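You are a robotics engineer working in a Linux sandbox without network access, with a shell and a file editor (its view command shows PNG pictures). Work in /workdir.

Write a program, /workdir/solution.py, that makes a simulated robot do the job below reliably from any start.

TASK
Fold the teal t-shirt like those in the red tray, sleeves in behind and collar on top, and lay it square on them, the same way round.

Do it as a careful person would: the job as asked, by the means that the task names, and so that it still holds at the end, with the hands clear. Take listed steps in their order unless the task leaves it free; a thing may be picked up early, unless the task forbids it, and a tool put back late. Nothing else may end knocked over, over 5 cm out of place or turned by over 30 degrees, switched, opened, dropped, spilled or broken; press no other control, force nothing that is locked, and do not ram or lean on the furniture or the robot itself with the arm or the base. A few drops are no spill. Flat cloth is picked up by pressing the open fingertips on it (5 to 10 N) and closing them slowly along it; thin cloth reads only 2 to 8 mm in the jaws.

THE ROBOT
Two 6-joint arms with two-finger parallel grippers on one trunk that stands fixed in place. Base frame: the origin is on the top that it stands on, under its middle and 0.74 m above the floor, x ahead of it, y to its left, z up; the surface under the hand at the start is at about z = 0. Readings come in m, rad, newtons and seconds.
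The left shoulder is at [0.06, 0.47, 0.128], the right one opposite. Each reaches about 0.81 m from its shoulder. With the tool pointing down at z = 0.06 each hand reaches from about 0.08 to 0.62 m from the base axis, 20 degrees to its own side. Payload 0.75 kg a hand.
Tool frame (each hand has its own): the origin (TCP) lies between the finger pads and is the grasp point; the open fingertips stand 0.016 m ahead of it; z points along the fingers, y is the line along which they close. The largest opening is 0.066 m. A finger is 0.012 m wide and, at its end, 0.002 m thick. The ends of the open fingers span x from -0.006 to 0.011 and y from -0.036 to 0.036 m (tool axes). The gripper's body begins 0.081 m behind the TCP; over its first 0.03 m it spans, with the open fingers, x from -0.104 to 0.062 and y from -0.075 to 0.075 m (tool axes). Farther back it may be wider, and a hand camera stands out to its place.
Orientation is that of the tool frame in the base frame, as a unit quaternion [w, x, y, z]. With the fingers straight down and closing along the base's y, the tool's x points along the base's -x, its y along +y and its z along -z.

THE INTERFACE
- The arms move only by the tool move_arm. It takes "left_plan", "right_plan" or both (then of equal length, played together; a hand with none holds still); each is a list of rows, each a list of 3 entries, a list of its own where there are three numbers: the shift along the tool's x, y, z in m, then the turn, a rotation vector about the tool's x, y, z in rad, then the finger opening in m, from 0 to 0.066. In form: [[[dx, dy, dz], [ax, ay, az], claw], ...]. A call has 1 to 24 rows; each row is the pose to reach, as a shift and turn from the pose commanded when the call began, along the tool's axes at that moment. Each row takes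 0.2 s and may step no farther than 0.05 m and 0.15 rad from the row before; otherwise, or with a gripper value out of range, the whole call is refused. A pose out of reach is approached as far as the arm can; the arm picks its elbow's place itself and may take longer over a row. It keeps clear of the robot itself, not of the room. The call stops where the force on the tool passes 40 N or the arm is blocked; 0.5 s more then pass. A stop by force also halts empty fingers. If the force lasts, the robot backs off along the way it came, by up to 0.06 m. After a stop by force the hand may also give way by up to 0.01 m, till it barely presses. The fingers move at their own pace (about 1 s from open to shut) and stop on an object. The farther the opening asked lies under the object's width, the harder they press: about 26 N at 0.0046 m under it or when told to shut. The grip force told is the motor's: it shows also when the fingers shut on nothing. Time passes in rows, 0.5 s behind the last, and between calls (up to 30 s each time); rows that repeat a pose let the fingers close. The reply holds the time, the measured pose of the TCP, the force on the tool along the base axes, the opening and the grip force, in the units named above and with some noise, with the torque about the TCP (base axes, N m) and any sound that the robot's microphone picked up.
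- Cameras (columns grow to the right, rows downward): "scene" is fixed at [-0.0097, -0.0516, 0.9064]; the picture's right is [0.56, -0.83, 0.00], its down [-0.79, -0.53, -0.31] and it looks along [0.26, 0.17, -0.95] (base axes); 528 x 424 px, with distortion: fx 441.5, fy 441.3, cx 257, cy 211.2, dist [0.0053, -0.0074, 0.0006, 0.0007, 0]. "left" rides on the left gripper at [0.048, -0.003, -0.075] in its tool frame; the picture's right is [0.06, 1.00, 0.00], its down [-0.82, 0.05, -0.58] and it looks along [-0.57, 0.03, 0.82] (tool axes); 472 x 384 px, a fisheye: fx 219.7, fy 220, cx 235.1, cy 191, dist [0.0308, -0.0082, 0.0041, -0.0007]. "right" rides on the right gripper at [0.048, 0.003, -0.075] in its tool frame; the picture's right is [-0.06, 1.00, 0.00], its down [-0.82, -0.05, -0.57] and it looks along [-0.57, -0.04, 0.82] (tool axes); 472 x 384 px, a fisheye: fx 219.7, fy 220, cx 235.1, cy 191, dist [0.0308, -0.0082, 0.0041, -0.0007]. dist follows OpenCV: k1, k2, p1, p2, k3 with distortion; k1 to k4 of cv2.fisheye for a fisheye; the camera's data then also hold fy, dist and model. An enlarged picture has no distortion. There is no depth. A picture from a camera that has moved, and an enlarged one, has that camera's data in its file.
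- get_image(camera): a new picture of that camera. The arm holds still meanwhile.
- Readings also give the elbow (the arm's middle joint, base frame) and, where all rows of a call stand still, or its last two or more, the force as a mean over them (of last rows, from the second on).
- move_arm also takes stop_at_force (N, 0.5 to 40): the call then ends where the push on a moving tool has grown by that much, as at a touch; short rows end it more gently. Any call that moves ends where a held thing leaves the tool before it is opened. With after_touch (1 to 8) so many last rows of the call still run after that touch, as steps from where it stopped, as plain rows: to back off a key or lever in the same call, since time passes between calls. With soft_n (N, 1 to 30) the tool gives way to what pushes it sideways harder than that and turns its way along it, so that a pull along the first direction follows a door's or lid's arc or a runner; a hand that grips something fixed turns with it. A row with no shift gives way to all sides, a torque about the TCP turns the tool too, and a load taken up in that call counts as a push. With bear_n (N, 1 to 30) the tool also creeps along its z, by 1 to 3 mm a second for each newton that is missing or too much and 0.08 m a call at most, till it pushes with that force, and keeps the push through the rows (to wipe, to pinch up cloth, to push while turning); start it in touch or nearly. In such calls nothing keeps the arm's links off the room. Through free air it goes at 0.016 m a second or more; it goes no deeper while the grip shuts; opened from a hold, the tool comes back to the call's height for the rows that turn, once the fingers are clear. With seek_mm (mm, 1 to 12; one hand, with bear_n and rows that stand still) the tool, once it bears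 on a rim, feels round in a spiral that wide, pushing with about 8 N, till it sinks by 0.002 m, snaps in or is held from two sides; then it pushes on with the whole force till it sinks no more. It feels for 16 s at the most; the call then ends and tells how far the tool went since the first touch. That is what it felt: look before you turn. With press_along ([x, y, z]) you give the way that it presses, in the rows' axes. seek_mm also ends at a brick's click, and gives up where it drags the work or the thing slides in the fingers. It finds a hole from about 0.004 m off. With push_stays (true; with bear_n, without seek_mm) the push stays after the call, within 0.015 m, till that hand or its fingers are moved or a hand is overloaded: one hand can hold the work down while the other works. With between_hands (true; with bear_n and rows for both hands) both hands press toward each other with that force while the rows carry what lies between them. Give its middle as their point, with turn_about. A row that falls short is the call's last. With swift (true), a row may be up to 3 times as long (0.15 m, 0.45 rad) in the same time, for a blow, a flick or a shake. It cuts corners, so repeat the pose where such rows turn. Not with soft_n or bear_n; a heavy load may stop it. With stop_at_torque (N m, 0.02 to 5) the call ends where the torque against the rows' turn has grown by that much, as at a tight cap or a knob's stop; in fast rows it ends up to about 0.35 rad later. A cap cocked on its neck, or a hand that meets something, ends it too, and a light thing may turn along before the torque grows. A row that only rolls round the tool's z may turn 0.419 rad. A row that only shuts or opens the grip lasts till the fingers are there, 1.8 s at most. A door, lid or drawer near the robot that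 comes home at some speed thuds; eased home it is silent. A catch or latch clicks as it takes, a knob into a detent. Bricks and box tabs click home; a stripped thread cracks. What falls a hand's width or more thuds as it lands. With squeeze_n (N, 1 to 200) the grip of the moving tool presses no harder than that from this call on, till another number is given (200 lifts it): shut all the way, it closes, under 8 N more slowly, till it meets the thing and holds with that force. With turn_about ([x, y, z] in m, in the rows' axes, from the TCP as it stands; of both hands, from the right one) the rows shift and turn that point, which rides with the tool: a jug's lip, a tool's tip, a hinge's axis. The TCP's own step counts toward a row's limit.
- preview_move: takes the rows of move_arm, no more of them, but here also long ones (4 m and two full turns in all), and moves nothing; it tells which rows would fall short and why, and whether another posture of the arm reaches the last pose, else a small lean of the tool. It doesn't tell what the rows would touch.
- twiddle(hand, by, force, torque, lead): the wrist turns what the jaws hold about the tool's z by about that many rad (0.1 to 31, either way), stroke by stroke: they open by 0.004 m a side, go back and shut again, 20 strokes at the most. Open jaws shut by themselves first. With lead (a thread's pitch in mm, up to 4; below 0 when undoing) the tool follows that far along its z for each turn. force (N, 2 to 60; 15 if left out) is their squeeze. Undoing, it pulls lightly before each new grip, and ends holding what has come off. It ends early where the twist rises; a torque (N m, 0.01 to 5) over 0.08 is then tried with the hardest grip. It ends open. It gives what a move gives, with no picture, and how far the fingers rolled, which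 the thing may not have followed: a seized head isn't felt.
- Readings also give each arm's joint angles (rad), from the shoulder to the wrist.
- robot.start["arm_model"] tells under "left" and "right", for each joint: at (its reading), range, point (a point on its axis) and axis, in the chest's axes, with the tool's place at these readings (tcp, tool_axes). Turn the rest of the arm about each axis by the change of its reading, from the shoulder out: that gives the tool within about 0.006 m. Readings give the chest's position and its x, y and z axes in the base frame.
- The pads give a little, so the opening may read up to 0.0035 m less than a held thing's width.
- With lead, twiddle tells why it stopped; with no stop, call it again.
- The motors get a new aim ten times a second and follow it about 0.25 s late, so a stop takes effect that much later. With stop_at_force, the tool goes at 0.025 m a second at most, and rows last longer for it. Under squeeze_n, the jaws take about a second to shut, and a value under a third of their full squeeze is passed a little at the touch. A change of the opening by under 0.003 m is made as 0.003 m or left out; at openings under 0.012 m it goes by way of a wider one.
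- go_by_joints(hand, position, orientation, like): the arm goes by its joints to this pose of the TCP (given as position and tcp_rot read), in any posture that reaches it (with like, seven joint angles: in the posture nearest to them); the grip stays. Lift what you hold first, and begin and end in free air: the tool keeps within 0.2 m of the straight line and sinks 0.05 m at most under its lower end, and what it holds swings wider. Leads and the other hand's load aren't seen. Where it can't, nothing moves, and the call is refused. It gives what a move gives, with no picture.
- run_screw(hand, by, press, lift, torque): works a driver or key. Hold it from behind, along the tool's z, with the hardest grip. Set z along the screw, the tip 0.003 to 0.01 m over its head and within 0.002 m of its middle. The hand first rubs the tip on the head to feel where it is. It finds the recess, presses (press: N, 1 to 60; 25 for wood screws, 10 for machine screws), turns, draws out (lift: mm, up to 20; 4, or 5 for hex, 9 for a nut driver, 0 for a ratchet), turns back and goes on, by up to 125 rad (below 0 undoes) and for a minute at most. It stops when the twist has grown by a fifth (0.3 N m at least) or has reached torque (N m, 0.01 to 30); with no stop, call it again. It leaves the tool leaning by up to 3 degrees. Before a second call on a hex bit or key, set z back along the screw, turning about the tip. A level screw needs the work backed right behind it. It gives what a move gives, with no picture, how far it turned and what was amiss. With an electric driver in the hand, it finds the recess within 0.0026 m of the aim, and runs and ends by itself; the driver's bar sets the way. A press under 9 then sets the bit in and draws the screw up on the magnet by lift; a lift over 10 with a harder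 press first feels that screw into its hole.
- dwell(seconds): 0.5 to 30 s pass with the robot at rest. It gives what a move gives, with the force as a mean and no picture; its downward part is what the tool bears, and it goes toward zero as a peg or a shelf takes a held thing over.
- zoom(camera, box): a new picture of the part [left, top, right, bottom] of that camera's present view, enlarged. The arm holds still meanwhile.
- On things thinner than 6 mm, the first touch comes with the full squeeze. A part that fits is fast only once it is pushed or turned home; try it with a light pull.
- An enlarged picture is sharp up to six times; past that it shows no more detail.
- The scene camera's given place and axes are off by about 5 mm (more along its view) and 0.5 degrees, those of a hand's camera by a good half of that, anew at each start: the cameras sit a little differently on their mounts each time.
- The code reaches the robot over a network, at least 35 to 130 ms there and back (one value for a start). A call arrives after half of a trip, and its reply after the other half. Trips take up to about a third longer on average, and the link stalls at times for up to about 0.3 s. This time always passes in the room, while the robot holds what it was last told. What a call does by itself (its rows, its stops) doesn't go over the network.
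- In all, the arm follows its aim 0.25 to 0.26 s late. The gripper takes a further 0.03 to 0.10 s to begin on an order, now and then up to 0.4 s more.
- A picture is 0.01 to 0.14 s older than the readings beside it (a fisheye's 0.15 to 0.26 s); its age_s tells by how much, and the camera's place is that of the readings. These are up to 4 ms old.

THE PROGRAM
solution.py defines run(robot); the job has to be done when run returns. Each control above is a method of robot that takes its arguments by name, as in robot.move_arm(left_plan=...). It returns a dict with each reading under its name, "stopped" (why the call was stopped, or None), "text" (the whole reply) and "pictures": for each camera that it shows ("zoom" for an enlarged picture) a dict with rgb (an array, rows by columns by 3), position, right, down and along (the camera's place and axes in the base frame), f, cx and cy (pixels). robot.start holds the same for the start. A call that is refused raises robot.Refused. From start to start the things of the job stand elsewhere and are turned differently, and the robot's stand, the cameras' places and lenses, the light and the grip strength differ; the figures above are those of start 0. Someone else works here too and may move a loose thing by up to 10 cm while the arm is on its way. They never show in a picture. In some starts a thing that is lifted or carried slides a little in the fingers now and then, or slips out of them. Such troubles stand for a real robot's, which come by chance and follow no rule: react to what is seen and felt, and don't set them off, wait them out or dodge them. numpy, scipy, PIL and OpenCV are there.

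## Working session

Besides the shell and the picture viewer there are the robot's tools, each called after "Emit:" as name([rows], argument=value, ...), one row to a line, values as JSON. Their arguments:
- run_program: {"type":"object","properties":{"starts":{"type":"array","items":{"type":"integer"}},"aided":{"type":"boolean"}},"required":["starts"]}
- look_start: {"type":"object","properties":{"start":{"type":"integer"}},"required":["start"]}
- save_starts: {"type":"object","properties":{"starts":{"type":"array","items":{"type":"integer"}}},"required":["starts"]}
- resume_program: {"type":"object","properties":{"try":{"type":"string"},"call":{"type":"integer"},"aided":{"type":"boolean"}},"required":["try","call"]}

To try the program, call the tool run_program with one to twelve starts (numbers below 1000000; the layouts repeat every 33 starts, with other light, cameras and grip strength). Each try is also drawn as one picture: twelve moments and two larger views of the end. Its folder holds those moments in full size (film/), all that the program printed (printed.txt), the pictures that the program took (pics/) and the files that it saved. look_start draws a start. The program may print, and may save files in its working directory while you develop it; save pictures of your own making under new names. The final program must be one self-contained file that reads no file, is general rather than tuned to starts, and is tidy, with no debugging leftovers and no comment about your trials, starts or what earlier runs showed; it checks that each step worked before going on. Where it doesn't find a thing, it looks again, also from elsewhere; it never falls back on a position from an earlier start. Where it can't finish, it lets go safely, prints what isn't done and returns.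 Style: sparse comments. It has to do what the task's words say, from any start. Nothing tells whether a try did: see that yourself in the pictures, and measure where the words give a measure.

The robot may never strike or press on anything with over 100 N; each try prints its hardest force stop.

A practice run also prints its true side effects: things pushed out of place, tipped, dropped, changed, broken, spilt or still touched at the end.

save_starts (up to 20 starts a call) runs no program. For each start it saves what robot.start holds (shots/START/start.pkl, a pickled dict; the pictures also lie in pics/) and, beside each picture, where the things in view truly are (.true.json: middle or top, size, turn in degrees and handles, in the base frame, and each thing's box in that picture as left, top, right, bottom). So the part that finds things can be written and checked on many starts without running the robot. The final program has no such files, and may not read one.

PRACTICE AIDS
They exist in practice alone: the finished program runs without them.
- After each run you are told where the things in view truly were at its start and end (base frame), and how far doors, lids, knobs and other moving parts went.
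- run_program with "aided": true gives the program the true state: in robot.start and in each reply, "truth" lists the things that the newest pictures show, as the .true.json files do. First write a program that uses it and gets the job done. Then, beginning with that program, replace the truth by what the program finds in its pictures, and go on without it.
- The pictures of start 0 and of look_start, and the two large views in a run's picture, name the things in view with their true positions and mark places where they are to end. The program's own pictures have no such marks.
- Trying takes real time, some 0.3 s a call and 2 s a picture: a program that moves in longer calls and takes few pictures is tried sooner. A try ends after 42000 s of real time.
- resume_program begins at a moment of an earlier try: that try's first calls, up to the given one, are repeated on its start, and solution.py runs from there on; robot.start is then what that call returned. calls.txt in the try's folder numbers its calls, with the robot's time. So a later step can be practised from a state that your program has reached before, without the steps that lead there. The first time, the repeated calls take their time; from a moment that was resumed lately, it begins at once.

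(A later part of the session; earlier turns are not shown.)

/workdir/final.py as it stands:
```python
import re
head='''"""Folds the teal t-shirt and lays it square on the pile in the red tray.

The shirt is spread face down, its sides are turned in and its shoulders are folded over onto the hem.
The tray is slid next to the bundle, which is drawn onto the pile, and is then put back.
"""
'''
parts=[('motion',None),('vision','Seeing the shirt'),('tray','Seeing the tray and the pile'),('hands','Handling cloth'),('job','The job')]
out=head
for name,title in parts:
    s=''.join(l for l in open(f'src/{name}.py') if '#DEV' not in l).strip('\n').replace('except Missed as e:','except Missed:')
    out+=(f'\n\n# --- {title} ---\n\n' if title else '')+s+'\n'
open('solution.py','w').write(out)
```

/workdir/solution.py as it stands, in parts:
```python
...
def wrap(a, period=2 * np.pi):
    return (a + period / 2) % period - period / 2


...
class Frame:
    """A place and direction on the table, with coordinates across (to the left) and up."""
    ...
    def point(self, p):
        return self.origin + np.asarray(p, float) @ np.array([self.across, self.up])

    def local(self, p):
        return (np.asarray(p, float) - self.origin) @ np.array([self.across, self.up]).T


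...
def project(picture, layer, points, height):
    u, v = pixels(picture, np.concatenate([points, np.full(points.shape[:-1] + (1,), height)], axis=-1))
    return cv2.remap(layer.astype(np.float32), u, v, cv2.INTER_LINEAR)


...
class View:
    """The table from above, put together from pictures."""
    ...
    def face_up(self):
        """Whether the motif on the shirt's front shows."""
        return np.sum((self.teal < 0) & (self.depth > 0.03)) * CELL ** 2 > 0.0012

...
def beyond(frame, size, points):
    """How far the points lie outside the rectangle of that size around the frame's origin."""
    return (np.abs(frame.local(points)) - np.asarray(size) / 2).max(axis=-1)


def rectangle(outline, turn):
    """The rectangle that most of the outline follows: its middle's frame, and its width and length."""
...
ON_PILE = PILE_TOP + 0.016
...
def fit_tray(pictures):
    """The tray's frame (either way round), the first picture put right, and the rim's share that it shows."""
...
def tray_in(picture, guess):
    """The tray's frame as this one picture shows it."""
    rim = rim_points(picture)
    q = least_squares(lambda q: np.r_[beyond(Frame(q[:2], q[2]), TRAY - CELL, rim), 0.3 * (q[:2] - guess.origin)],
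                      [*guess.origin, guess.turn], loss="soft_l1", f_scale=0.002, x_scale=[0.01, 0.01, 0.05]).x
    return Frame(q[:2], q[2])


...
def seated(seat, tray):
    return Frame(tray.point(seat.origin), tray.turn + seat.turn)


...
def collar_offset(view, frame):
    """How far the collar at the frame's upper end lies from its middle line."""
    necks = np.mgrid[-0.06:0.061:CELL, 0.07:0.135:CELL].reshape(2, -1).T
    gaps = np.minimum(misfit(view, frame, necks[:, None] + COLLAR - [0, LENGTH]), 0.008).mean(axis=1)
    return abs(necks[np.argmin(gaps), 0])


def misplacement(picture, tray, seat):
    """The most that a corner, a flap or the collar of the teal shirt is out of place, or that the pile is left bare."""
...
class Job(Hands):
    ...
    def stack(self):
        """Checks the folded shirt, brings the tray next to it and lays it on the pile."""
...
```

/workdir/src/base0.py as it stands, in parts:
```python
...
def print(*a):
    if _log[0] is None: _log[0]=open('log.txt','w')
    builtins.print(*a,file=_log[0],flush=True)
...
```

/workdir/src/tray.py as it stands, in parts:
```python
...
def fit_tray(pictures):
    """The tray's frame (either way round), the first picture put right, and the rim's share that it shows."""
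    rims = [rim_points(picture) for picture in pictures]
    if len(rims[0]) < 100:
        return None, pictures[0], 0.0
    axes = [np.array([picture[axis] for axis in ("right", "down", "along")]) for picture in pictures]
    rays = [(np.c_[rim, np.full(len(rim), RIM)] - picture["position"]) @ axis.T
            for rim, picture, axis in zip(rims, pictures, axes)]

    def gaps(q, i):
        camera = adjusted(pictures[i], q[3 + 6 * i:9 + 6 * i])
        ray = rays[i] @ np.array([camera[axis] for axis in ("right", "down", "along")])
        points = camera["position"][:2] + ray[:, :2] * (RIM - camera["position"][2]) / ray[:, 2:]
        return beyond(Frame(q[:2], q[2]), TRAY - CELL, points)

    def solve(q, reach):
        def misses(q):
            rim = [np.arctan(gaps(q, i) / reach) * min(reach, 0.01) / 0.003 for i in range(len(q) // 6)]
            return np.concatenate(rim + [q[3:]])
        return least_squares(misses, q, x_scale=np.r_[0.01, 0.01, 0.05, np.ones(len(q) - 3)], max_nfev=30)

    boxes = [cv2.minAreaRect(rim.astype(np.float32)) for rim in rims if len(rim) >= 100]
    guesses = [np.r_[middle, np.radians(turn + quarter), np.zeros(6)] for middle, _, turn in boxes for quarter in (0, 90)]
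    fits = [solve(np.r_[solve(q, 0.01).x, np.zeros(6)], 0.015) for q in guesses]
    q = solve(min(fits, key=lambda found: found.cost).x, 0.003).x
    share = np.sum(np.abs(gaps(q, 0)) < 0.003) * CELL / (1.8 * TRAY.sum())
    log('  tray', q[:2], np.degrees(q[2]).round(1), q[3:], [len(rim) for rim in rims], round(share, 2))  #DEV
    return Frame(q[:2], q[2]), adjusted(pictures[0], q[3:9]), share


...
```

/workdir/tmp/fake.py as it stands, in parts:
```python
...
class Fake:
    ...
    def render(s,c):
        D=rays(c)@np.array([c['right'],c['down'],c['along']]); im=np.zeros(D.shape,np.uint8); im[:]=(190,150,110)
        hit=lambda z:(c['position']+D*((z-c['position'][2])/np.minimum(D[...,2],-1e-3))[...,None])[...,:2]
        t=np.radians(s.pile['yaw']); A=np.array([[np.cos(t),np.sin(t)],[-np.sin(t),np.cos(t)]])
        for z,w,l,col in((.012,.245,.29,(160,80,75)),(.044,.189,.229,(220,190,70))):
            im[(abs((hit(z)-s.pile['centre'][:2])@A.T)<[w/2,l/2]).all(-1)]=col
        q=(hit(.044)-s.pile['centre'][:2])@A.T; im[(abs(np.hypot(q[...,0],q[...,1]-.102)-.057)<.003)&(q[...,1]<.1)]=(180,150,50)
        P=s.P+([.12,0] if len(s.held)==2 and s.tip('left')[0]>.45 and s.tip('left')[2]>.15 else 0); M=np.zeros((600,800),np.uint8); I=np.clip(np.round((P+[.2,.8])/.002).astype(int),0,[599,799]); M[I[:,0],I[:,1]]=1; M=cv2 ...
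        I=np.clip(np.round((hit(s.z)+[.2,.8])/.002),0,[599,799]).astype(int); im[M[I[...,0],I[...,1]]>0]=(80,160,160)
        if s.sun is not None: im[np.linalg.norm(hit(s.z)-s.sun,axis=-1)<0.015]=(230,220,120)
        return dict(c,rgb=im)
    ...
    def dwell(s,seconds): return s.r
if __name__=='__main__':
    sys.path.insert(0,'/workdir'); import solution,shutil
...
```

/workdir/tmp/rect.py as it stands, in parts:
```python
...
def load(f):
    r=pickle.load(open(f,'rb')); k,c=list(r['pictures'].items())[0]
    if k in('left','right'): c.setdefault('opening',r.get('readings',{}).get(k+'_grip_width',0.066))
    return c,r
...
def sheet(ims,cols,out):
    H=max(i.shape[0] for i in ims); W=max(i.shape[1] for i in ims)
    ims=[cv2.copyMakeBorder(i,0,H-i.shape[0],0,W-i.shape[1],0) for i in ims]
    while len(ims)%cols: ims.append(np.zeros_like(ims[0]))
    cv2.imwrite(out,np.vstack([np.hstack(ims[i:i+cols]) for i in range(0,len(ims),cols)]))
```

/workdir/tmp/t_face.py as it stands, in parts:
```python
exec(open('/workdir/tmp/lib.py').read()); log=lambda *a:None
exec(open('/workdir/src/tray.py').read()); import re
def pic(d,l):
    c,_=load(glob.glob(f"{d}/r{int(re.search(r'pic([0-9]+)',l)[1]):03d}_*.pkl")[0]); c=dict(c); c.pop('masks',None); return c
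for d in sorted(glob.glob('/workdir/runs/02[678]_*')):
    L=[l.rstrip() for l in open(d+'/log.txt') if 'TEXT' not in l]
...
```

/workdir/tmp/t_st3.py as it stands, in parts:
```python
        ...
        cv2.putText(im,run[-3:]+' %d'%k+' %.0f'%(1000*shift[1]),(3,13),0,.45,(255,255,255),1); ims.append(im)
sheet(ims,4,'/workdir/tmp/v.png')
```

```bash
cd /workdir && python3 - <<'E'
s=open('src/tray.py').read()
a="    guesses = [np.r_[middle, np.radians(turn + quarter), np.zeros(6)] for middle, _, turn in boxes for quarter in (0, 90)]\n"
assert a in s
open('src/tray.py','w').write(s.replace(a,"    guesses = [np.r_[middle, np.radians(turn + quarter), np.zeros(6)]\n               for middle, _, turn in boxes for quarter in (0, 90)]\n"))
s=open('tmp/fake.py').read()
# the stand-in shows the motif on a finished bundle too
s=s.replace("if s.sun is not None: im[","if s.sun is None and 0<np.ptp(s.P[:,0])<.3 and np.ptp(s.P[:,1])<.22 and s.z<.05: im[np.linalg.norm(hit(s.z)-(s.P.max(0)+s.P.min(0))/2,axis=-1)<0.03]=(230,220,120)\n        if s.sun is not None: im[").replace("axis=-1)<0.015]","axis=-1)<0.03]")
open('tmp/fake.py','w').write(s)
E
python3 final.py; time python3 tmp/fake.py 0 1 2 7 8; grep -nE "\blog\(|\bkeep\(|\bseen\(self|truth|open\(|pickle|V\.get" solution.py; sed -n '/def flatten/,$p' solution.py | tail -75
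```

```text
0 ok 427 short: [] 0 roll (np.float64(2.71), 'right', [0.18, 0.18, 0.38], 149) bend (np.float64(0.32), 'left', [0.17, 0.17, 0.04], 290)
1 ok 228 short: [] 0 roll (np.float64(1.41), 'left', [0.14, -0.05, 0.06], 81) bend (np.float64(0.34), 'right', [0.17, -0.17, 0.04], 152)
2 ok 212 short: [] 0 roll (np.float64(1.4), 'left', [0.15, -0.06, 0.12], 69) bend (np.float64(0.33), 'right', [0.17, -0.17, 0.04], 132)
7 ok 428 short: [] 0 roll (np.float64(2.69), 'right', [0.18, 0.17, 0.38], 150) bend (np.float64(0.32), 'left', [0.17, 0.17, 0.04], 289)
8 ok 218 short: [] 0 roll (np.float64(1.4), 'left', [0.15, -0.04, 0.06], 71) bend (np.float64(0.33), 'right', [0.17, -0.16, 0.04], 139)
259:        r, g, b = np.moveaxis(np.log(cv2.GaussianBlur(picture["rgb"].astype(np.float32), (0, 0), 0.8) + 4), -1, 0)
261:        teal = opened((cool > 0.15) & (cool - blue > 0.2) & (blue > -0.25) & (g > np.log(24)), 2)
262:        hidden = opened(~teal & (g < np.log(125)) & ((cool + blue > -0.16) | (g < np.log(22))), 5)
548:    return project(picture, np.log(picture["rgb"].sum(axis=-1) + 12.0), points, height)
        bundle, (_, length) = rectangle(view.outline, self.lay.turn)
        spots = [(view.edge(bundle.point((across, 0)), bundle.up) - 0.008 * bundle.up, bundle.up)
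                 for across in (0.068, -0.068)]
        shift = self.pinch(view, by_side(*spots), 0.04, lean=INWARD_LEAN)
        gap, pile = max(self.gap(), 0.136) + TAUT, seated(self.seat, tray_in(view.pictures[0], self.tray))
        line = Frame(pile.origin + shift * [0.7, 0.15], pile.turn)
        # The hands keep part of their slant to the bundle, so that its sides come square to the pile.
        slant = 0.6 * np.clip(wrap(angle(self.span()) - angle(bundle.across)), -0.12, 0.12)
        self.tow(gap, INWARD, over(bundle, (length / 2 - 0.03, 0.07), (length / 2 - 0.125, 0.125), slant=slant)
                 + over(Frame(line.origin + [0, self.side * 0.03], line.turn), (0.17, 0.14), slant=slant),
                 INWARD_LEAN, 0.035)
        self.tow(gap, INWARD, over(line, (0.08, 0.185), (0.02, 0.17), (-0.045, 0.095), slant=slant), INWARD_LEAN, 0.03)
        for to_go, up, height in ((0.056, -0.086, 0.039), (0.015, -0.102, 0.031)):
            guess = Frame(pile.point((0, to_go)), pile.turn + np.pi)
            now, share = follow(view, bundle, View(self.picture("scene"), ON_PILE), guess)
            trust = np.clip((share - 0.12) / 0.18, 0, 1) * (np.linalg.norm(now.origin - guess.origin) < 0.06)
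            line = Frame(line.point((-trust * np.clip(pile.local(now.origin)[0], -0.03, 0.03), 0)), line.turn)
            self.tow(gap, INWARD, over(line, (up, PILE_TOP + height), slant=slant), INWARD_LEAN, 0.02)
        self.release(HANDS, 0.03, back=0.005, lift=0.07)

    def stack(self):
        """Checks the folded shirt, brings the tray next to it and lays it on the pile."""
        view = self.survey(0.012)
        bundle, size = rectangle(view.outline, self.lay.turn)
        stray = beyond(bundle, size, view.outline)
        self.expect(np.abs(size + 0.003 - PILE).max() < 0.023 and stray.max() < 0.02 and stray.std() < 0.01,
                    "the folded shirt is not square")
        self.expect(rumples(view, bundle.point((0, -size[1] / 2))) < 0.0015, "the folded shirt is not smooth")
        self.expect(view.face_up(), "the folded shirt's front is not on top")
        self.find_tray()
        self.slide_tray(Frame((0.36, self.side * ((self.side * view.outline[:, 1]).max() + 0.165)), np.pi), 0.025)
        for _ in range(3):
            try:
                view = self.survey(0.012)
                return self.draw_onto_pile(view)
            except Missed:
                self.let_go()
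        raise Setback("the folded shirt could not be picked up")

    def inspect(self, limit):
        off = misplacement(self.tray_picture, self.tray, self.seat)
        self.expect(off < limit, "the shirt does not lie square on the pile")

    def fold_and_stack(self):
        self.find_tray()
        self.side = SIDE[nearer(self.tray.origin)]
        self.lay = Frame((0.08, -self.side * 0.085), 0)
        for attempt in range(6):
            try:
                if attempt:
                    self.find_tray()
                    if np.mean(beyond(self.tray, TRAY, self.survey(0.008).cloth) < 0) > 0.05:
                        self.draw_out()
                self.make_room()
                self.fold(*self.flatten())
                self.stack()
                self.find_tray()
                return self.inspect(0.027)
            except Setback as setback:
                print("Setback:", setback)
                self.let_go()
                if not self.in_time():
                    break
        raise Setback("the shirt is not folded and stacked")


def run(robot):
    job = Job(robot)
    for step in (job.fold_and_stack, job.put_tray_back):
        try:
            step()
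        except (Setback, robot.Refused, ValueError, cv2.error) as trouble:
            print("Not done:", trouble)
            job.let_go()
    job.park()
real	0m53.480s
user	0m58.711s
sys	0m5.632s
```

```bash
cd /workdir && mkdir -p old/src029 && cp src/*.py solution.py old/src029/
```

```text
(no output)
```

Emit:
run_program(starts=[561,576,586,587,562,564,566,570,573,581,591,593])

```text
start 561: the program ran to its end; ended at 831 s after 539 calls; force stops 0; side effects: none; picture: runs/029_start561/film.png
truly, at the start (base frame, m): teal t-shirt middle [0.205, 0.037, 0.032], its own corners (two of the hem, then the upper outer ends) [[0.126, 0.032, 0.001], [0.198, 0.041, 0.001], [0.255, -0.061, 0.001], [0.149, 0.114, 0.001]], the middle of its top edge [0.289, 0.015, 0.005], 21% lying open; folded yellow t-shirt middle [0.162, -0.238, 0.035], turned -97.0 degrees; folded white t-shirt middle [0.161, -0.24, 0.014], turned -99.0 degrees; red linen tray middle [0.16, -0.234, 0.007], turned -98.0 degrees
truly, at the end (base frame, m): teal t-shirt middle [0.151, -0.225, 0.06], its own corners (two of the hem, then the upper outer ends) [[0.233, -0.167, 0.059], [0.223, -0.282, 0.06], [0.153, -0.264, 0.058], [0.122, -0.183, 0.067]], the middle of its top edge [0.266, -0.232, 0.047], 28% lying open; folded yellow t-shirt middle [0.165, -0.233, 0.035], turned -101.0 degrees; folded white t-shirt middle [0.165, -0.234, 0.014], turned -102.0 degrees; red linen tray middle [0.164, -0.229, 0.007], turned -101.0 degrees
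Setback: the folded shirt is not smooth
Not as it should be: the shirt does not lie square on the pile

start 576: the program ran to its end; ended at 439 s after 301 calls; force stops 0; side effects: none; picture: runs/029_start576/film.png
truly, at the start (base frame, m): teal t-shirt middle [0.225, 0.056, 0.032], its own corners (two of the hem, then the upper outer ends) [[0.146, 0.062, 0.001], [0.219, 0.06, 0.001], [0.261, -0.049, 0.001], [0.182, 0.14, 0.001]], the middle of its top edge [0.305, 0.022, 0.005], 21% lying open; folded yellow t-shirt middle [0.185, -0.22, 0.035], turned -78.0 degrees; folded white t-shirt middle [0.184, -0.21, 0.014], turned -80.0 degrees; red linen tray middle [0.182, -0.217, 0.007], turned -79.0 degrees
truly, at the end (base frame, m): teal t-shirt middle [0.177, -0.203, 0.059], its own corners (two of the hem, then the upper outer ends) [[0.258, -0.163, 0.057], [0.252, -0.209, 0.054], [0.191, -0.262, 0.055], [0.151, -0.158, 0.062]], the middle of its top edge [0.291, -0.179, 0.047], 29% lying open; folded yellow t-shirt middle [0.19, -0.208, 0.035], turned -81.0 degrees; folded white t-shirt middle [0.19, -0.198, 0.014], turned -83.0 degrees; red linen tray middle [0.195, -0.203, 0.007], turned -81.0 degrees

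start 586: the program ran to its end; ended at 223 s after 171 calls; force stops 0; side effects: none; picture: runs/029_start586/film.png
truly, at the start (base frame, m): teal t-shirt middle [0.323, -0.047, 0.032], its own corners (two of the hem, then the upper outer ends) [[0.402, -0.046, 0.001], [0.329, -0.051, 0.001], [0.278, 0.054, 0.001], [0.374, -0.127, 0.001]], the middle of its top edge [0.24, -0.021, 0.005], 21% lying open; folded yellow t-shirt middle [0.414, 0.251, 0.035], turned 86.0 degrees; folded white t-shirt middle [0.415, 0.252, 0.014], turned 84.0 degrees; red linen tray middle [0.416, 0.248, 0.007], turned 85.0 degrees
truly, at the end (base frame, m): teal t-shirt middle [0.425, 0.228, 0.06], its own corners (two of the hem, then the upper outer ends) [[0.345, 0.223, 0.058], [0.364, 0.263, 0.058], [0.439, 0.286, 0.059], [0.432, 0.165, 0.065]], the middle of its top edge [0.308, 0.247, 0.047], 29% lying open; folded yellow t-shirt middle [0.414, 0.235, 0.035], turned 79.0 degrees; folded white t-shirt middle [0.416, 0.235, 0.014], turned 76.0 degrees; red linen tray middle [0.416, 0.232, 0.007], turned 78.0 degrees

start 587: the program ran to its end; ended at 308 s after 216 calls; force stops 1, the hardest at 51 N; side effects: none; picture: runs/029_start587/film.png
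truly, at the start (base frame, m): teal t-shirt middle [0.283, -0.013, 0.032], its own corners (two of the hem, then the upper outer ends) [[0.361, -0.026, 0.001], [0.289, -0.018, 0.001], [0.256, 0.094, 0.001], [0.32, -0.1, 0.001]], the middle of its top edge [0.206, 0.027, 0.005], 21% lying open; folded yellow t-shirt middle [0.308, 0.33, 0.035], turned 119.0 degrees; folded white t-shirt middle [0.312, 0.331, 0.014], turned 116.0 degrees; red linen tray middle [0.312, 0.328, 0.007], turned 118.0 degrees
truly, at the end (base frame, m): teal t-shirt middle [0.329, 0.309, 0.059], its own corners (two of the hem, then the upper outer ends) [[0.271, 0.25, 0.057], [0.244, 0.303, 0.053], [0.304, 0.367, 0.054], [0.351, 0.244, 0.07]], the middle of its top edge [0.223, 0.261, 0.047], 30% lying open; folded yellow t-shirt middle [0.314, 0.31, 0.035], turned 120.0 degrees; folded white t-shirt middle [0.318, 0.311, 0.014], turned 117.0 degrees; red linen tray middle [0.318, 0.308, 0.007], turned 118.0 degrees

start 562: the program ran to its end; ended at 277 s after 192 calls; force stops 0; side effects: none; picture: runs/029_start562/film.png
truly, at the start (base frame, m): teal t-shirt middle [0.224, -0.034, 0.032], its own corners (two of the hem, then the upper outer ends) [[0.303, -0.045, 0.001], [0.23, -0.038, 0.001], [0.195, 0.073, 0.001], [0.263, -0.12, 0.001]], the middle of its top edge [0.147, 0.005, 0.005], 20% lying open; folded yellow t-shirt middle [0.33, 0.279, 0.035], turned 94.0 degrees; folded white t-shirt middle [0.329, 0.274, 0.014], turned 91.0 degrees; red linen tray middle [0.333, 0.276, 0.007], turned 93.0 degrees
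truly, at the end (base frame, m): teal t-shirt middle [0.336, 0.284, 0.059], its own corners (two of the hem, then the upper outer ends) [[0.265, 0.259, 0.054], [0.267, 0.302, 0.054], [0.296, 0.32, 0.062], [0.385, 0.229, 0.06]], the middle of its top edge [0.214, 0.26, 0.046], 30% lying open; folded white t-shirt middle [0.327, 0.279, 0.014], turned 94.0 degrees; red linen tray middle [0.331, 0.285, 0.007], turned 96.0 degrees

start 564: the program ran to its end; ended at 516 s after 364 calls; force stops 0; side effects: none; picture: runs/029_start564/film.png
truly, at the start (base frame, m): teal t-shirt middle [0.356, -0.089, 0.032], its own corners (two of the hem, then the upper outer ends) [[0.435, -0.082, 0.001], [0.363, -0.093, 0.001], [0.303, 0.007, 0.001], [0.414, -0.164, 0.001]], the middle of its top edge [0.272, -0.07, 0.005], 21% lying open; folded yellow t-shirt middle [0.35, 0.29, 0.035], turned 109.0 degrees; folded white t-shirt middle [0.352, 0.284, 0.014], turned 106.0 degrees; red linen tray middle [0.354, 0.288, 0.007], turned 107.0 degrees
truly, at the end (base frame, m): teal t-shirt middle [0.372, 0.27, 0.058], its own corners (two of the hem, then the upper outer ends) [[0.312, 0.228, 0.055], [0.291, 0.276, 0.053], [0.352, 0.306, 0.061], [0.41, 0.189, 0.062]], the middle of its top edge [0.26, 0.221, 0.047], 31% lying open; folded yellow t-shirt middle [0.356, 0.267, 0.035], turned 109.0 degrees; folded white t-shirt middle [0.358, 0.262, 0.014], turned 106.0 degrees; red linen tray middle [0.359, 0.266, 0.007], turned 107.0 degrees
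Setback: the shirt does not lie square on the pile

start 566: the program ran to its end; ended at 224 s after 171 calls; force stops 0; side effects: none; picture: runs/029_start566/film.png
truly, at the start (base frame, m): teal t-shirt middle [0.417, -0.047, 0.032], its own corners (two of the hem, then the upper outer ends) [[0.495, -0.032, 0.001], [0.424, -0.049, 0.001], [0.356, 0.045, 0.001], [0.481, -0.116, 0.001]], the middle of its top edge [0.331, -0.034, 0.005], 21% lying open; folded yellow t-shirt middle [0.359, 0.266, 0.035], turned 97.0 degrees; folded white t-shirt middle [0.359, 0.258, 0.014], turned 95.0 degrees; red linen tray middle [0.362, 0.263, 0.007], turned 96.0 degrees
truly, at the end (base frame, m): teal t-shirt middle [0.372, 0.263, 0.059], its own corners (two of the hem, then the upper outer ends) [[0.294, 0.23, 0.055], [0.289, 0.292, 0.057], [0.356, 0.266, 0.057], [0.409, 0.213, 0.062]], the middle of its top edge [0.263, 0.244, 0.047], 28% lying open; folded yellow t-shirt middle [0.358, 0.263, 0.035], turned 100.0 degrees; folded white t-shirt middle [0.358, 0.253, 0.014], turned 98.0 degrees; red linen tray middle [0.362, 0.261, 0.007], turned 99.0 degrees

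start 570: the program ran to its end; ended at 217 s after 157 calls; force stops 0; side effects: none; picture: runs/029_start570/film.png
truly, at the start (base frame, m): teal t-shirt middle [0.257, -0.011, 0.032], its own corners (two of the hem, then the upper outer ends) [[0.336, -0.006, 0.001], [0.264, -0.015, 0.001], [0.206, 0.086, 0.001], [0.313, -0.087, 0.001]], the middle of its top edge [0.173, 0.01, 0.005], 20% lying open; folded yellow t-shirt middle [0.355, 0.313, 0.035], turned 94.0 degrees; folded white t-shirt middle [0.355, 0.308, 0.014], turned 91.0 degrees; red linen tray middle [0.358, 0.31, 0.007], turned 93.0 degrees
truly, at the end (base frame, m): teal t-shirt middle [0.365, 0.311, 0.058], its own corners (two of the hem, then the upper outer ends) [[0.295, 0.273, 0.054], [0.287, 0.328, 0.054], [0.345, 0.31, 0.058], [0.366, 0.266, 0.06]], the middle of its top edge [0.25, 0.301, 0.047], 30% lying open; folded yellow t-shirt middle [0.356, 0.306, 0.035], turned 92.0 degrees; folded white t-shirt middle [0.358, 0.302, 0.014], turned 89.0 degrees; red linen tray middle [0.359, 0.303, 0.007], turned 91.0 degrees

start 573: the program ran to its end; ended at 268 s after 184 calls; force stops 0; side effects: none; picture: runs/029_start573/film.png
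truly, at the start (base frame, m): teal t-shirt middle [0.357, -0.087, 0.032], its own corners (two of the hem, then the upper outer ends) [[0.429, -0.053, 0.001], [0.364, -0.088, 0.001], [0.274, -0.013, 0.001], [0.436, -0.138, 0.001]], the middle of its top edge [0.27, -0.097, 0.005], 20% lying open; folded yellow t-shirt middle [0.408, 0.234, 0.035], turned 95.0 degrees; folded white t-shirt middle [0.408, 0.228, 0.014], turned 92.0 degrees; red linen tray middle [0.411, 0.231, 0.007], turned 94.0 degrees
truly, at the end (base frame, m): teal t-shirt middle [0.412, 0.216, 0.058], its own corners (two of the hem, then the upper outer ends) [[0.353, 0.185, 0.056], [0.353, 0.246, 0.054], [0.401, 0.231, 0.059], [0.395, 0.146, 0.062]], the middle of its top edge [0.291, 0.214, 0.047], 32% lying open; folded yellow t-shirt middle [0.4, 0.222, 0.035], turned 92.0 degrees; folded white t-shirt middle [0.402, 0.218, 0.014], turned 90.0 degrees; red linen tray middle [0.403, 0.219, 0.007], turned 91.0 degrees

start 581: the program ran to its end; ended at 230 s after 169 calls; force stops 0; side effects: none; picture: runs/029_start581/film.png
truly, at the start (base frame, m): teal t-shirt middle [0.332, -0.044, 0.032], its own corners (two of the hem, then the upper outer ends) [[0.411, -0.039, 0.001], [0.339, -0.048, 0.001], [0.282, 0.054, 0.001], [0.388, -0.121, 0.001]], the middle of its top edge [0.248, -0.023, 0.005], 21% lying open; folded yellow t-shirt middle [0.414, 0.298, 0.035], turned 117.0 degrees; folded white t-shirt middle [0.418, 0.299, 0.014], turned 114.0 degrees; red linen tray middle [0.418, 0.297, 0.007], turned 115.0 degrees
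truly, at the end (base frame, m): teal t-shirt middle [0.406, 0.306, 0.058], its own corners (two of the hem, then the upper outer ends) [[0.36, 0.23, 0.054], [0.336, 0.294, 0.058], [0.375, 0.353, 0.06], [0.434, 0.289, 0.056]], the middle of its top edge [0.298, 0.249, 0.047], 30% lying open; folded yellow t-shirt middle [0.402, 0.296, 0.035], turned 122.0 degrees; folded white t-shirt middle [0.406, 0.298, 0.014], turned 119.0 degrees; red linen tray middle [0.406, 0.295, 0.007], turned 121.0 degrees

start 591: the program ran to its end; ended at 249 s after 169 calls; force stops 0; side effects: none; picture: runs/029_start591/film.png
truly, at the start (base frame, m): teal t-shirt middle [0.269, 0.011, 0.032], its own corners (two of the hem, then the upper outer ends) [[0.348, -0.002, 0.001], [0.275, 0.006, 0.001], [0.241, 0.117, 0.001], [0.307, -0.076, 0.001]], the middle of its top edge [0.192, 0.05, 0.005], 21% lying open; folded yellow t-shirt middle [0.351, 0.326, 0.035], turned 120.0 degrees; folded white t-shirt middle [0.355, 0.328, 0.014], turned 118.0 degrees; red linen tray middle [0.355, 0.325, 0.007], turned 119.0 degrees
truly, at the end (base frame, m): teal t-shirt middle [0.369, 0.316, 0.059], its own corners (two of the hem, then the upper outer ends) [[0.343, 0.263, 0.059], [0.307, 0.319, 0.051], [0.342, 0.353, 0.059], [0.365, 0.26, 0.057]], the middle of its top edge [0.266, 0.254, 0.047], 31% lying open; folded white t-shirt middle [0.36, 0.31, 0.014], turned 118.0 degrees; red linen tray middle [0.36, 0.307, 0.007], turned 119.0 degrees

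start 593: the program ran to its end; ended at 241 s after 168 calls; force stops 0; side effects: none; picture: runs/029_start593/film.png
truly, at the start (base frame, m): teal t-shirt middle [0.29, 0.013, 0.032], its own corners (two of the hem, then the upper outer ends) [[0.369, 0.013, 0.001], [0.296, 0.009, 0.001], [0.245, 0.114, 0.001], [0.34, -0.067, 0.001]], the middle of its top edge [0.207, 0.04, 0.005], 21% lying open; folded yellow t-shirt middle [0.315, 0.29, 0.035], turned 75.0 degrees; folded white t-shirt middle [0.317, 0.287, 0.014], turned 73.0 degrees; red linen tray middle [0.317, 0.286, 0.007], turned 74.0 degrees
truly, at the end (base frame, m): teal t-shirt middle [0.323, 0.267, 0.059], its own corners (two of the hem, then the upper outer ends) [[0.248, 0.277, 0.059], [0.286, 0.349, 0.06], [0.335, 0.304, 0.065], [0.327, 0.206, 0.054]], the middle of its top edge [0.218, 0.307, 0.047], 30% lying open; folded yellow t-shirt middle [0.311, 0.284, 0.035], turned 70.0 degrees; red linen tray middle [0.312, 0.28, 0.007], turned 69.0 degrees
```

```bash
cd /workdir && cat > tmp/judge2.py <<'E'
# tidy runs: last hand + scene picture, drawn in the pile's frame
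import sys,glob,json,re,pickle; sys.path.insert(0,'/workdir/tmp'); sys.path.insert(0,'/workdir')
from rect import sheet
from solution import *
def read(f):
    c=json.load(open(f[:-4]+'.json')); c={k:np.array(v) if isinstance(v,list) else v for k,v in c.items()}; c['rgb']=cv2.imread(f)[...,::-1].copy()
    if 'scene' not in f: c['opening']=.066
    return c
ims=[]
def draw(c,pile,name):
    st=np.arange(-.16,.16,.00125); P=np.stack(np.meshgrid(st,st),-1)
    im=np.dstack([project(c,c['rgb'][...,k],pile.point(P),.058) for k in (2,1,0)]).astype(np.uint8).copy()
    to=lambda p:tuple(np.round((np.asarray(p)+.16)/.00125).astype(int).tolist())
    cv2.rectangle(im,to((-.0945,-.1145)),to((.0945,.1145)),(255,255,255),1); cv2.rectangle(im,to((-.1195,-.1395)),to((.1195,.1395)),(0,255,255),1)
    cv2.putText(im,name,(3,13),0,.45,(255,255,255),1); ims.append(im)
if __name__=='__main__':
  for pat in sys.argv[1:]:
    for d in sorted(glob.glob('/workdir/runs/'+pat)):
        F=sorted(glob.glob(d+'/pics/*.png'),key=lambda f:int(f.split('/')[-1].split('_')[0]))
        sc=[f for f in F if 'scene' in f][-1]; hand=read(F[-1]); sc=read(sc)
        tr,p,share=fit_tray([hand,sc]); right=int(d[-3:])%33 in(0,7,15); tr=Frame(tr.origin,(0 if right else np.pi)+wrap(tr.turn,np.pi))
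        seat=Frame((-.002,0),np.radians(1.5)); pile=seated(seat,tr); v=View(p,ON_PILE); sh,size=rectangle(v.outline,pile.turn); E=pile.local(v.outline)
        print(d[-3:],'share %.2f'%share,'centre',(1000*pile.local(sh.origin)).round(),'turn %.1f'%np.degrees(wrap(sh.turn-pile.turn)),'size',(1000*size).round(),'edges',(1000*np.r_[-E.min(0)-[.0945,.1145],E.max(0)-[.0945,.1145]]).round(),'out %.0f'%(1000*beyond(sh,size,v.outline).max()),'collar %.0f'%(1000*collar_offset(v,pile)),'off %.0f'%(1000*misplacement(p,tr,seat)),v.face_up())
        draw(p,pile,d[-3:]+' hand'); draw(sc,seated(seat,tray_in(sc,tr)),d[-3:]+' scene')
  sheet(ims,6,'/workdir/tmp/v.png')
E
rm -f tmp/v.png; python3 tmp/judge2.py '029_*'
```

```text
561 share 0.82 centre [ 5. -1.] turn 0.7 size [186. 202.] edges [ -0. -10.  15.   0.] out 15 collar 34 off 24 True
562 share 0.70 centre [-0.  4.] turn -3.7 size [190. 216.] edges [10. -5. 11. 14.] out 19 collar 22 off 25 True
564 share 0.58 centre [ 3. -6.] turn 3.9 size [194. 218.] edges [ 9.  4. 10.  4.] out 13 collar 22 off 19 True
566 share 0.72 centre [-1. -7.] turn 1.3 size [189. 208.] edges [ 5.  2.  4. -5.] out 11 collar 0 off 18 True
570 share 0.70 centre [-9. -0.] turn -2.5 size [197. 211.] edges [17. -4.  3.  1.] out 12 collar 2 off 18 True
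573 share 0.58 centre [ 3. -1.] turn -0.1 size [202. 220.] edges [ 7. -1. 13.  5.] out 11 collar 2 off 17 True
576 share 0.71 centre [ 5. -9.] turn 2.6 size [188. 208.] edges [-2.  1.  7. -4.] out 14 collar 16 off 22 True
581 share 0.82 centre [-7.  1.] turn -6.2 size [187. 219.] edges [17.  1.  1.  9.] out 10 collar 22 off 20 True
586 share 0.69 centre [ 2. -1.] turn 0.6 size [187. 213.] edges [ 1. -4.  5. -2.] out 8 collar 2 off 14 True
587 share 0.61 centre [ 8. -6.] turn -2.3 size [194. 209.] edges [-3.  0. 15. -6.] out 9 collar 6 off 17 True
591 share 0.48 centre [ 0. -8.] turn 0.1 size [190. 221.] edges [ 4.  8.  7. -1.] out 11 collar 2 off 17 True
593 share 0.66 centre [ 7. -6.] turn -1.9 size [197. 201.] edges [  3.  -3.  18. -10.] out 12 collar 8 off 21 True
```

View /workdir/tmp/v.png

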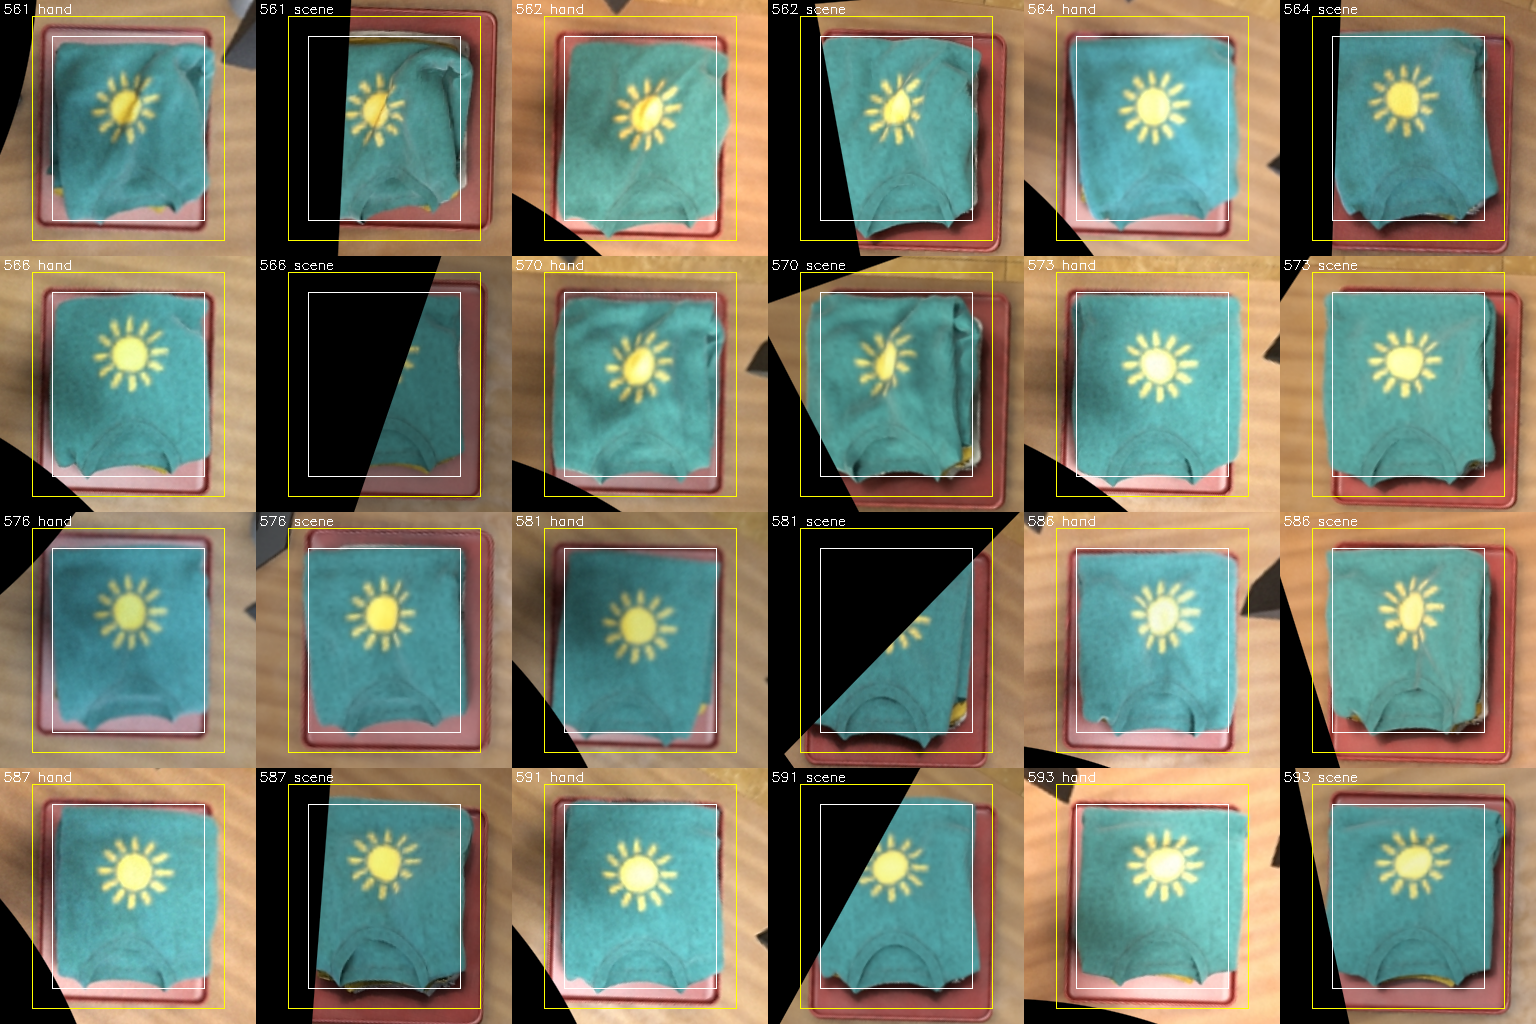

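```bash
cd /workdir && ls && ls runs | tail -15 && ls runs/029_start570 runs/029_start570/film && cmp solution.py old/src029/solution.py && wc solution.py && cat tmp/judge2.py
```

```text
build.sh
exp
final.py
old
pics
runs
shots
solution.py
src
start0
tmp
028_start554
028_start555
028_start557
029_start561
029_start562
029_start564
029_start566
029_start570
029_start573
029_start576
029_start581
029_start586
029_start587
029_start591
029_start593
runs/029_start570:
calls.txt
film
film.png
pics
printed.txt
solution.py

runs/029_start570/film:
00_0s.png
01_22s.png
02_38s.png
03_57s.png
04_80s.png
05_94s.png
06_123s.png
07_135s.png
08_152s.png
09_180s.png
10_195s.png
11_217s.png
 1226  7093 60542 solution.py
# tidy runs: last hand + scene picture, drawn in the pile's frame
import sys,glob,json,re,pickle; sys.path.insert(0,'/workdir/tmp'); sys.path.insert(0,'/workdir')
from rect import sheet
from solution import *
def read(f):
    c=json.load(open(f[:-4]+'.json')); c={k:np.array(v) if isinstance(v,list) else v for k,v in c.items()}; c['rgb']=cv2.imread(f)[...,::-1].copy()
    if 'scene' not in f: c['opening']=.066
    return c
ims=[]
def draw(c,pile,name):
    st=np.arange(-.16,.16,.00125); P=np.stack(np.meshgrid(st,st),-1)
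    im=np.dstack([project(c,c['rgb'][...,k],pile.point(P),.058) for k in (2,1,0)]).astype(np.uint8).copy()
    to=lambda p:tuple(np.round((np.asarray(p)+.16)/.00125).astype(int).tolist())
    cv2.rectangle(im,to((-.0945,-.1145)),to((.0945,.1145)),(255,255,255),1); cv2.rectangle(im,to((-.1195,-.1395)),to((.1195,.1395)),(0,255,255),1)
    cv2.putText(im,name,(3,13),0,.45,(255,255,255),1); ims.append(im)
if __name__=='__main__':
  for pat in sys.argv[1:]:
    for d in sorted(glob.glob('/workdir/runs/'+pat)):
        F=sorted(glob.glob(d+'/pics/*.png'),key=lambda f:int(f.split('/')[-1].split('_')[0]))
        sc=[f for f in F if 'scene' in f][-1]; hand=read(F[-1]); sc=read(sc)
        tr,p,share=fit_tray([hand,sc]); right=int(d[-3:])%33 in(0,7,15); tr=Frame(tr.origin,(0 if right else np.pi)+wrap(tr.turn,np.pi))
        seat=Frame((-.002,0),np.radians(1.5)); pile=seated(seat,tr); v=View(p,ON_PILE); sh,size=rectangle(v.outline,pile.turn); E=pile.local(v.outline)
        print(d[-3:],'share %.2f'%share,'centre',(1000*pile.local(sh.origin)).round(),'turn %.1f'%np.degrees(wrap(sh.turn-pile.turn)),'size',(1000*size).round(),'edges',(1000*np.r_[-E.min(0)-[.0945,.1145],E.max(0)-[.0945,.1145]]).round(),'out %.0f'%(1000*beyond(sh,size,v.outline).max()),'collar %.0f'%(1000*collar_offset(v,pile)),'off %.0f'%(1000*misplacement(p,tr,seat)),v.face_up())
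        draw(p,pile,d[-3:]+' hand'); draw(sc,seated(seat,tray_in(sc,tr)),d[-3:]+' scene')
  sheet(ims,6,'/workdir/tmp/v.png')
```

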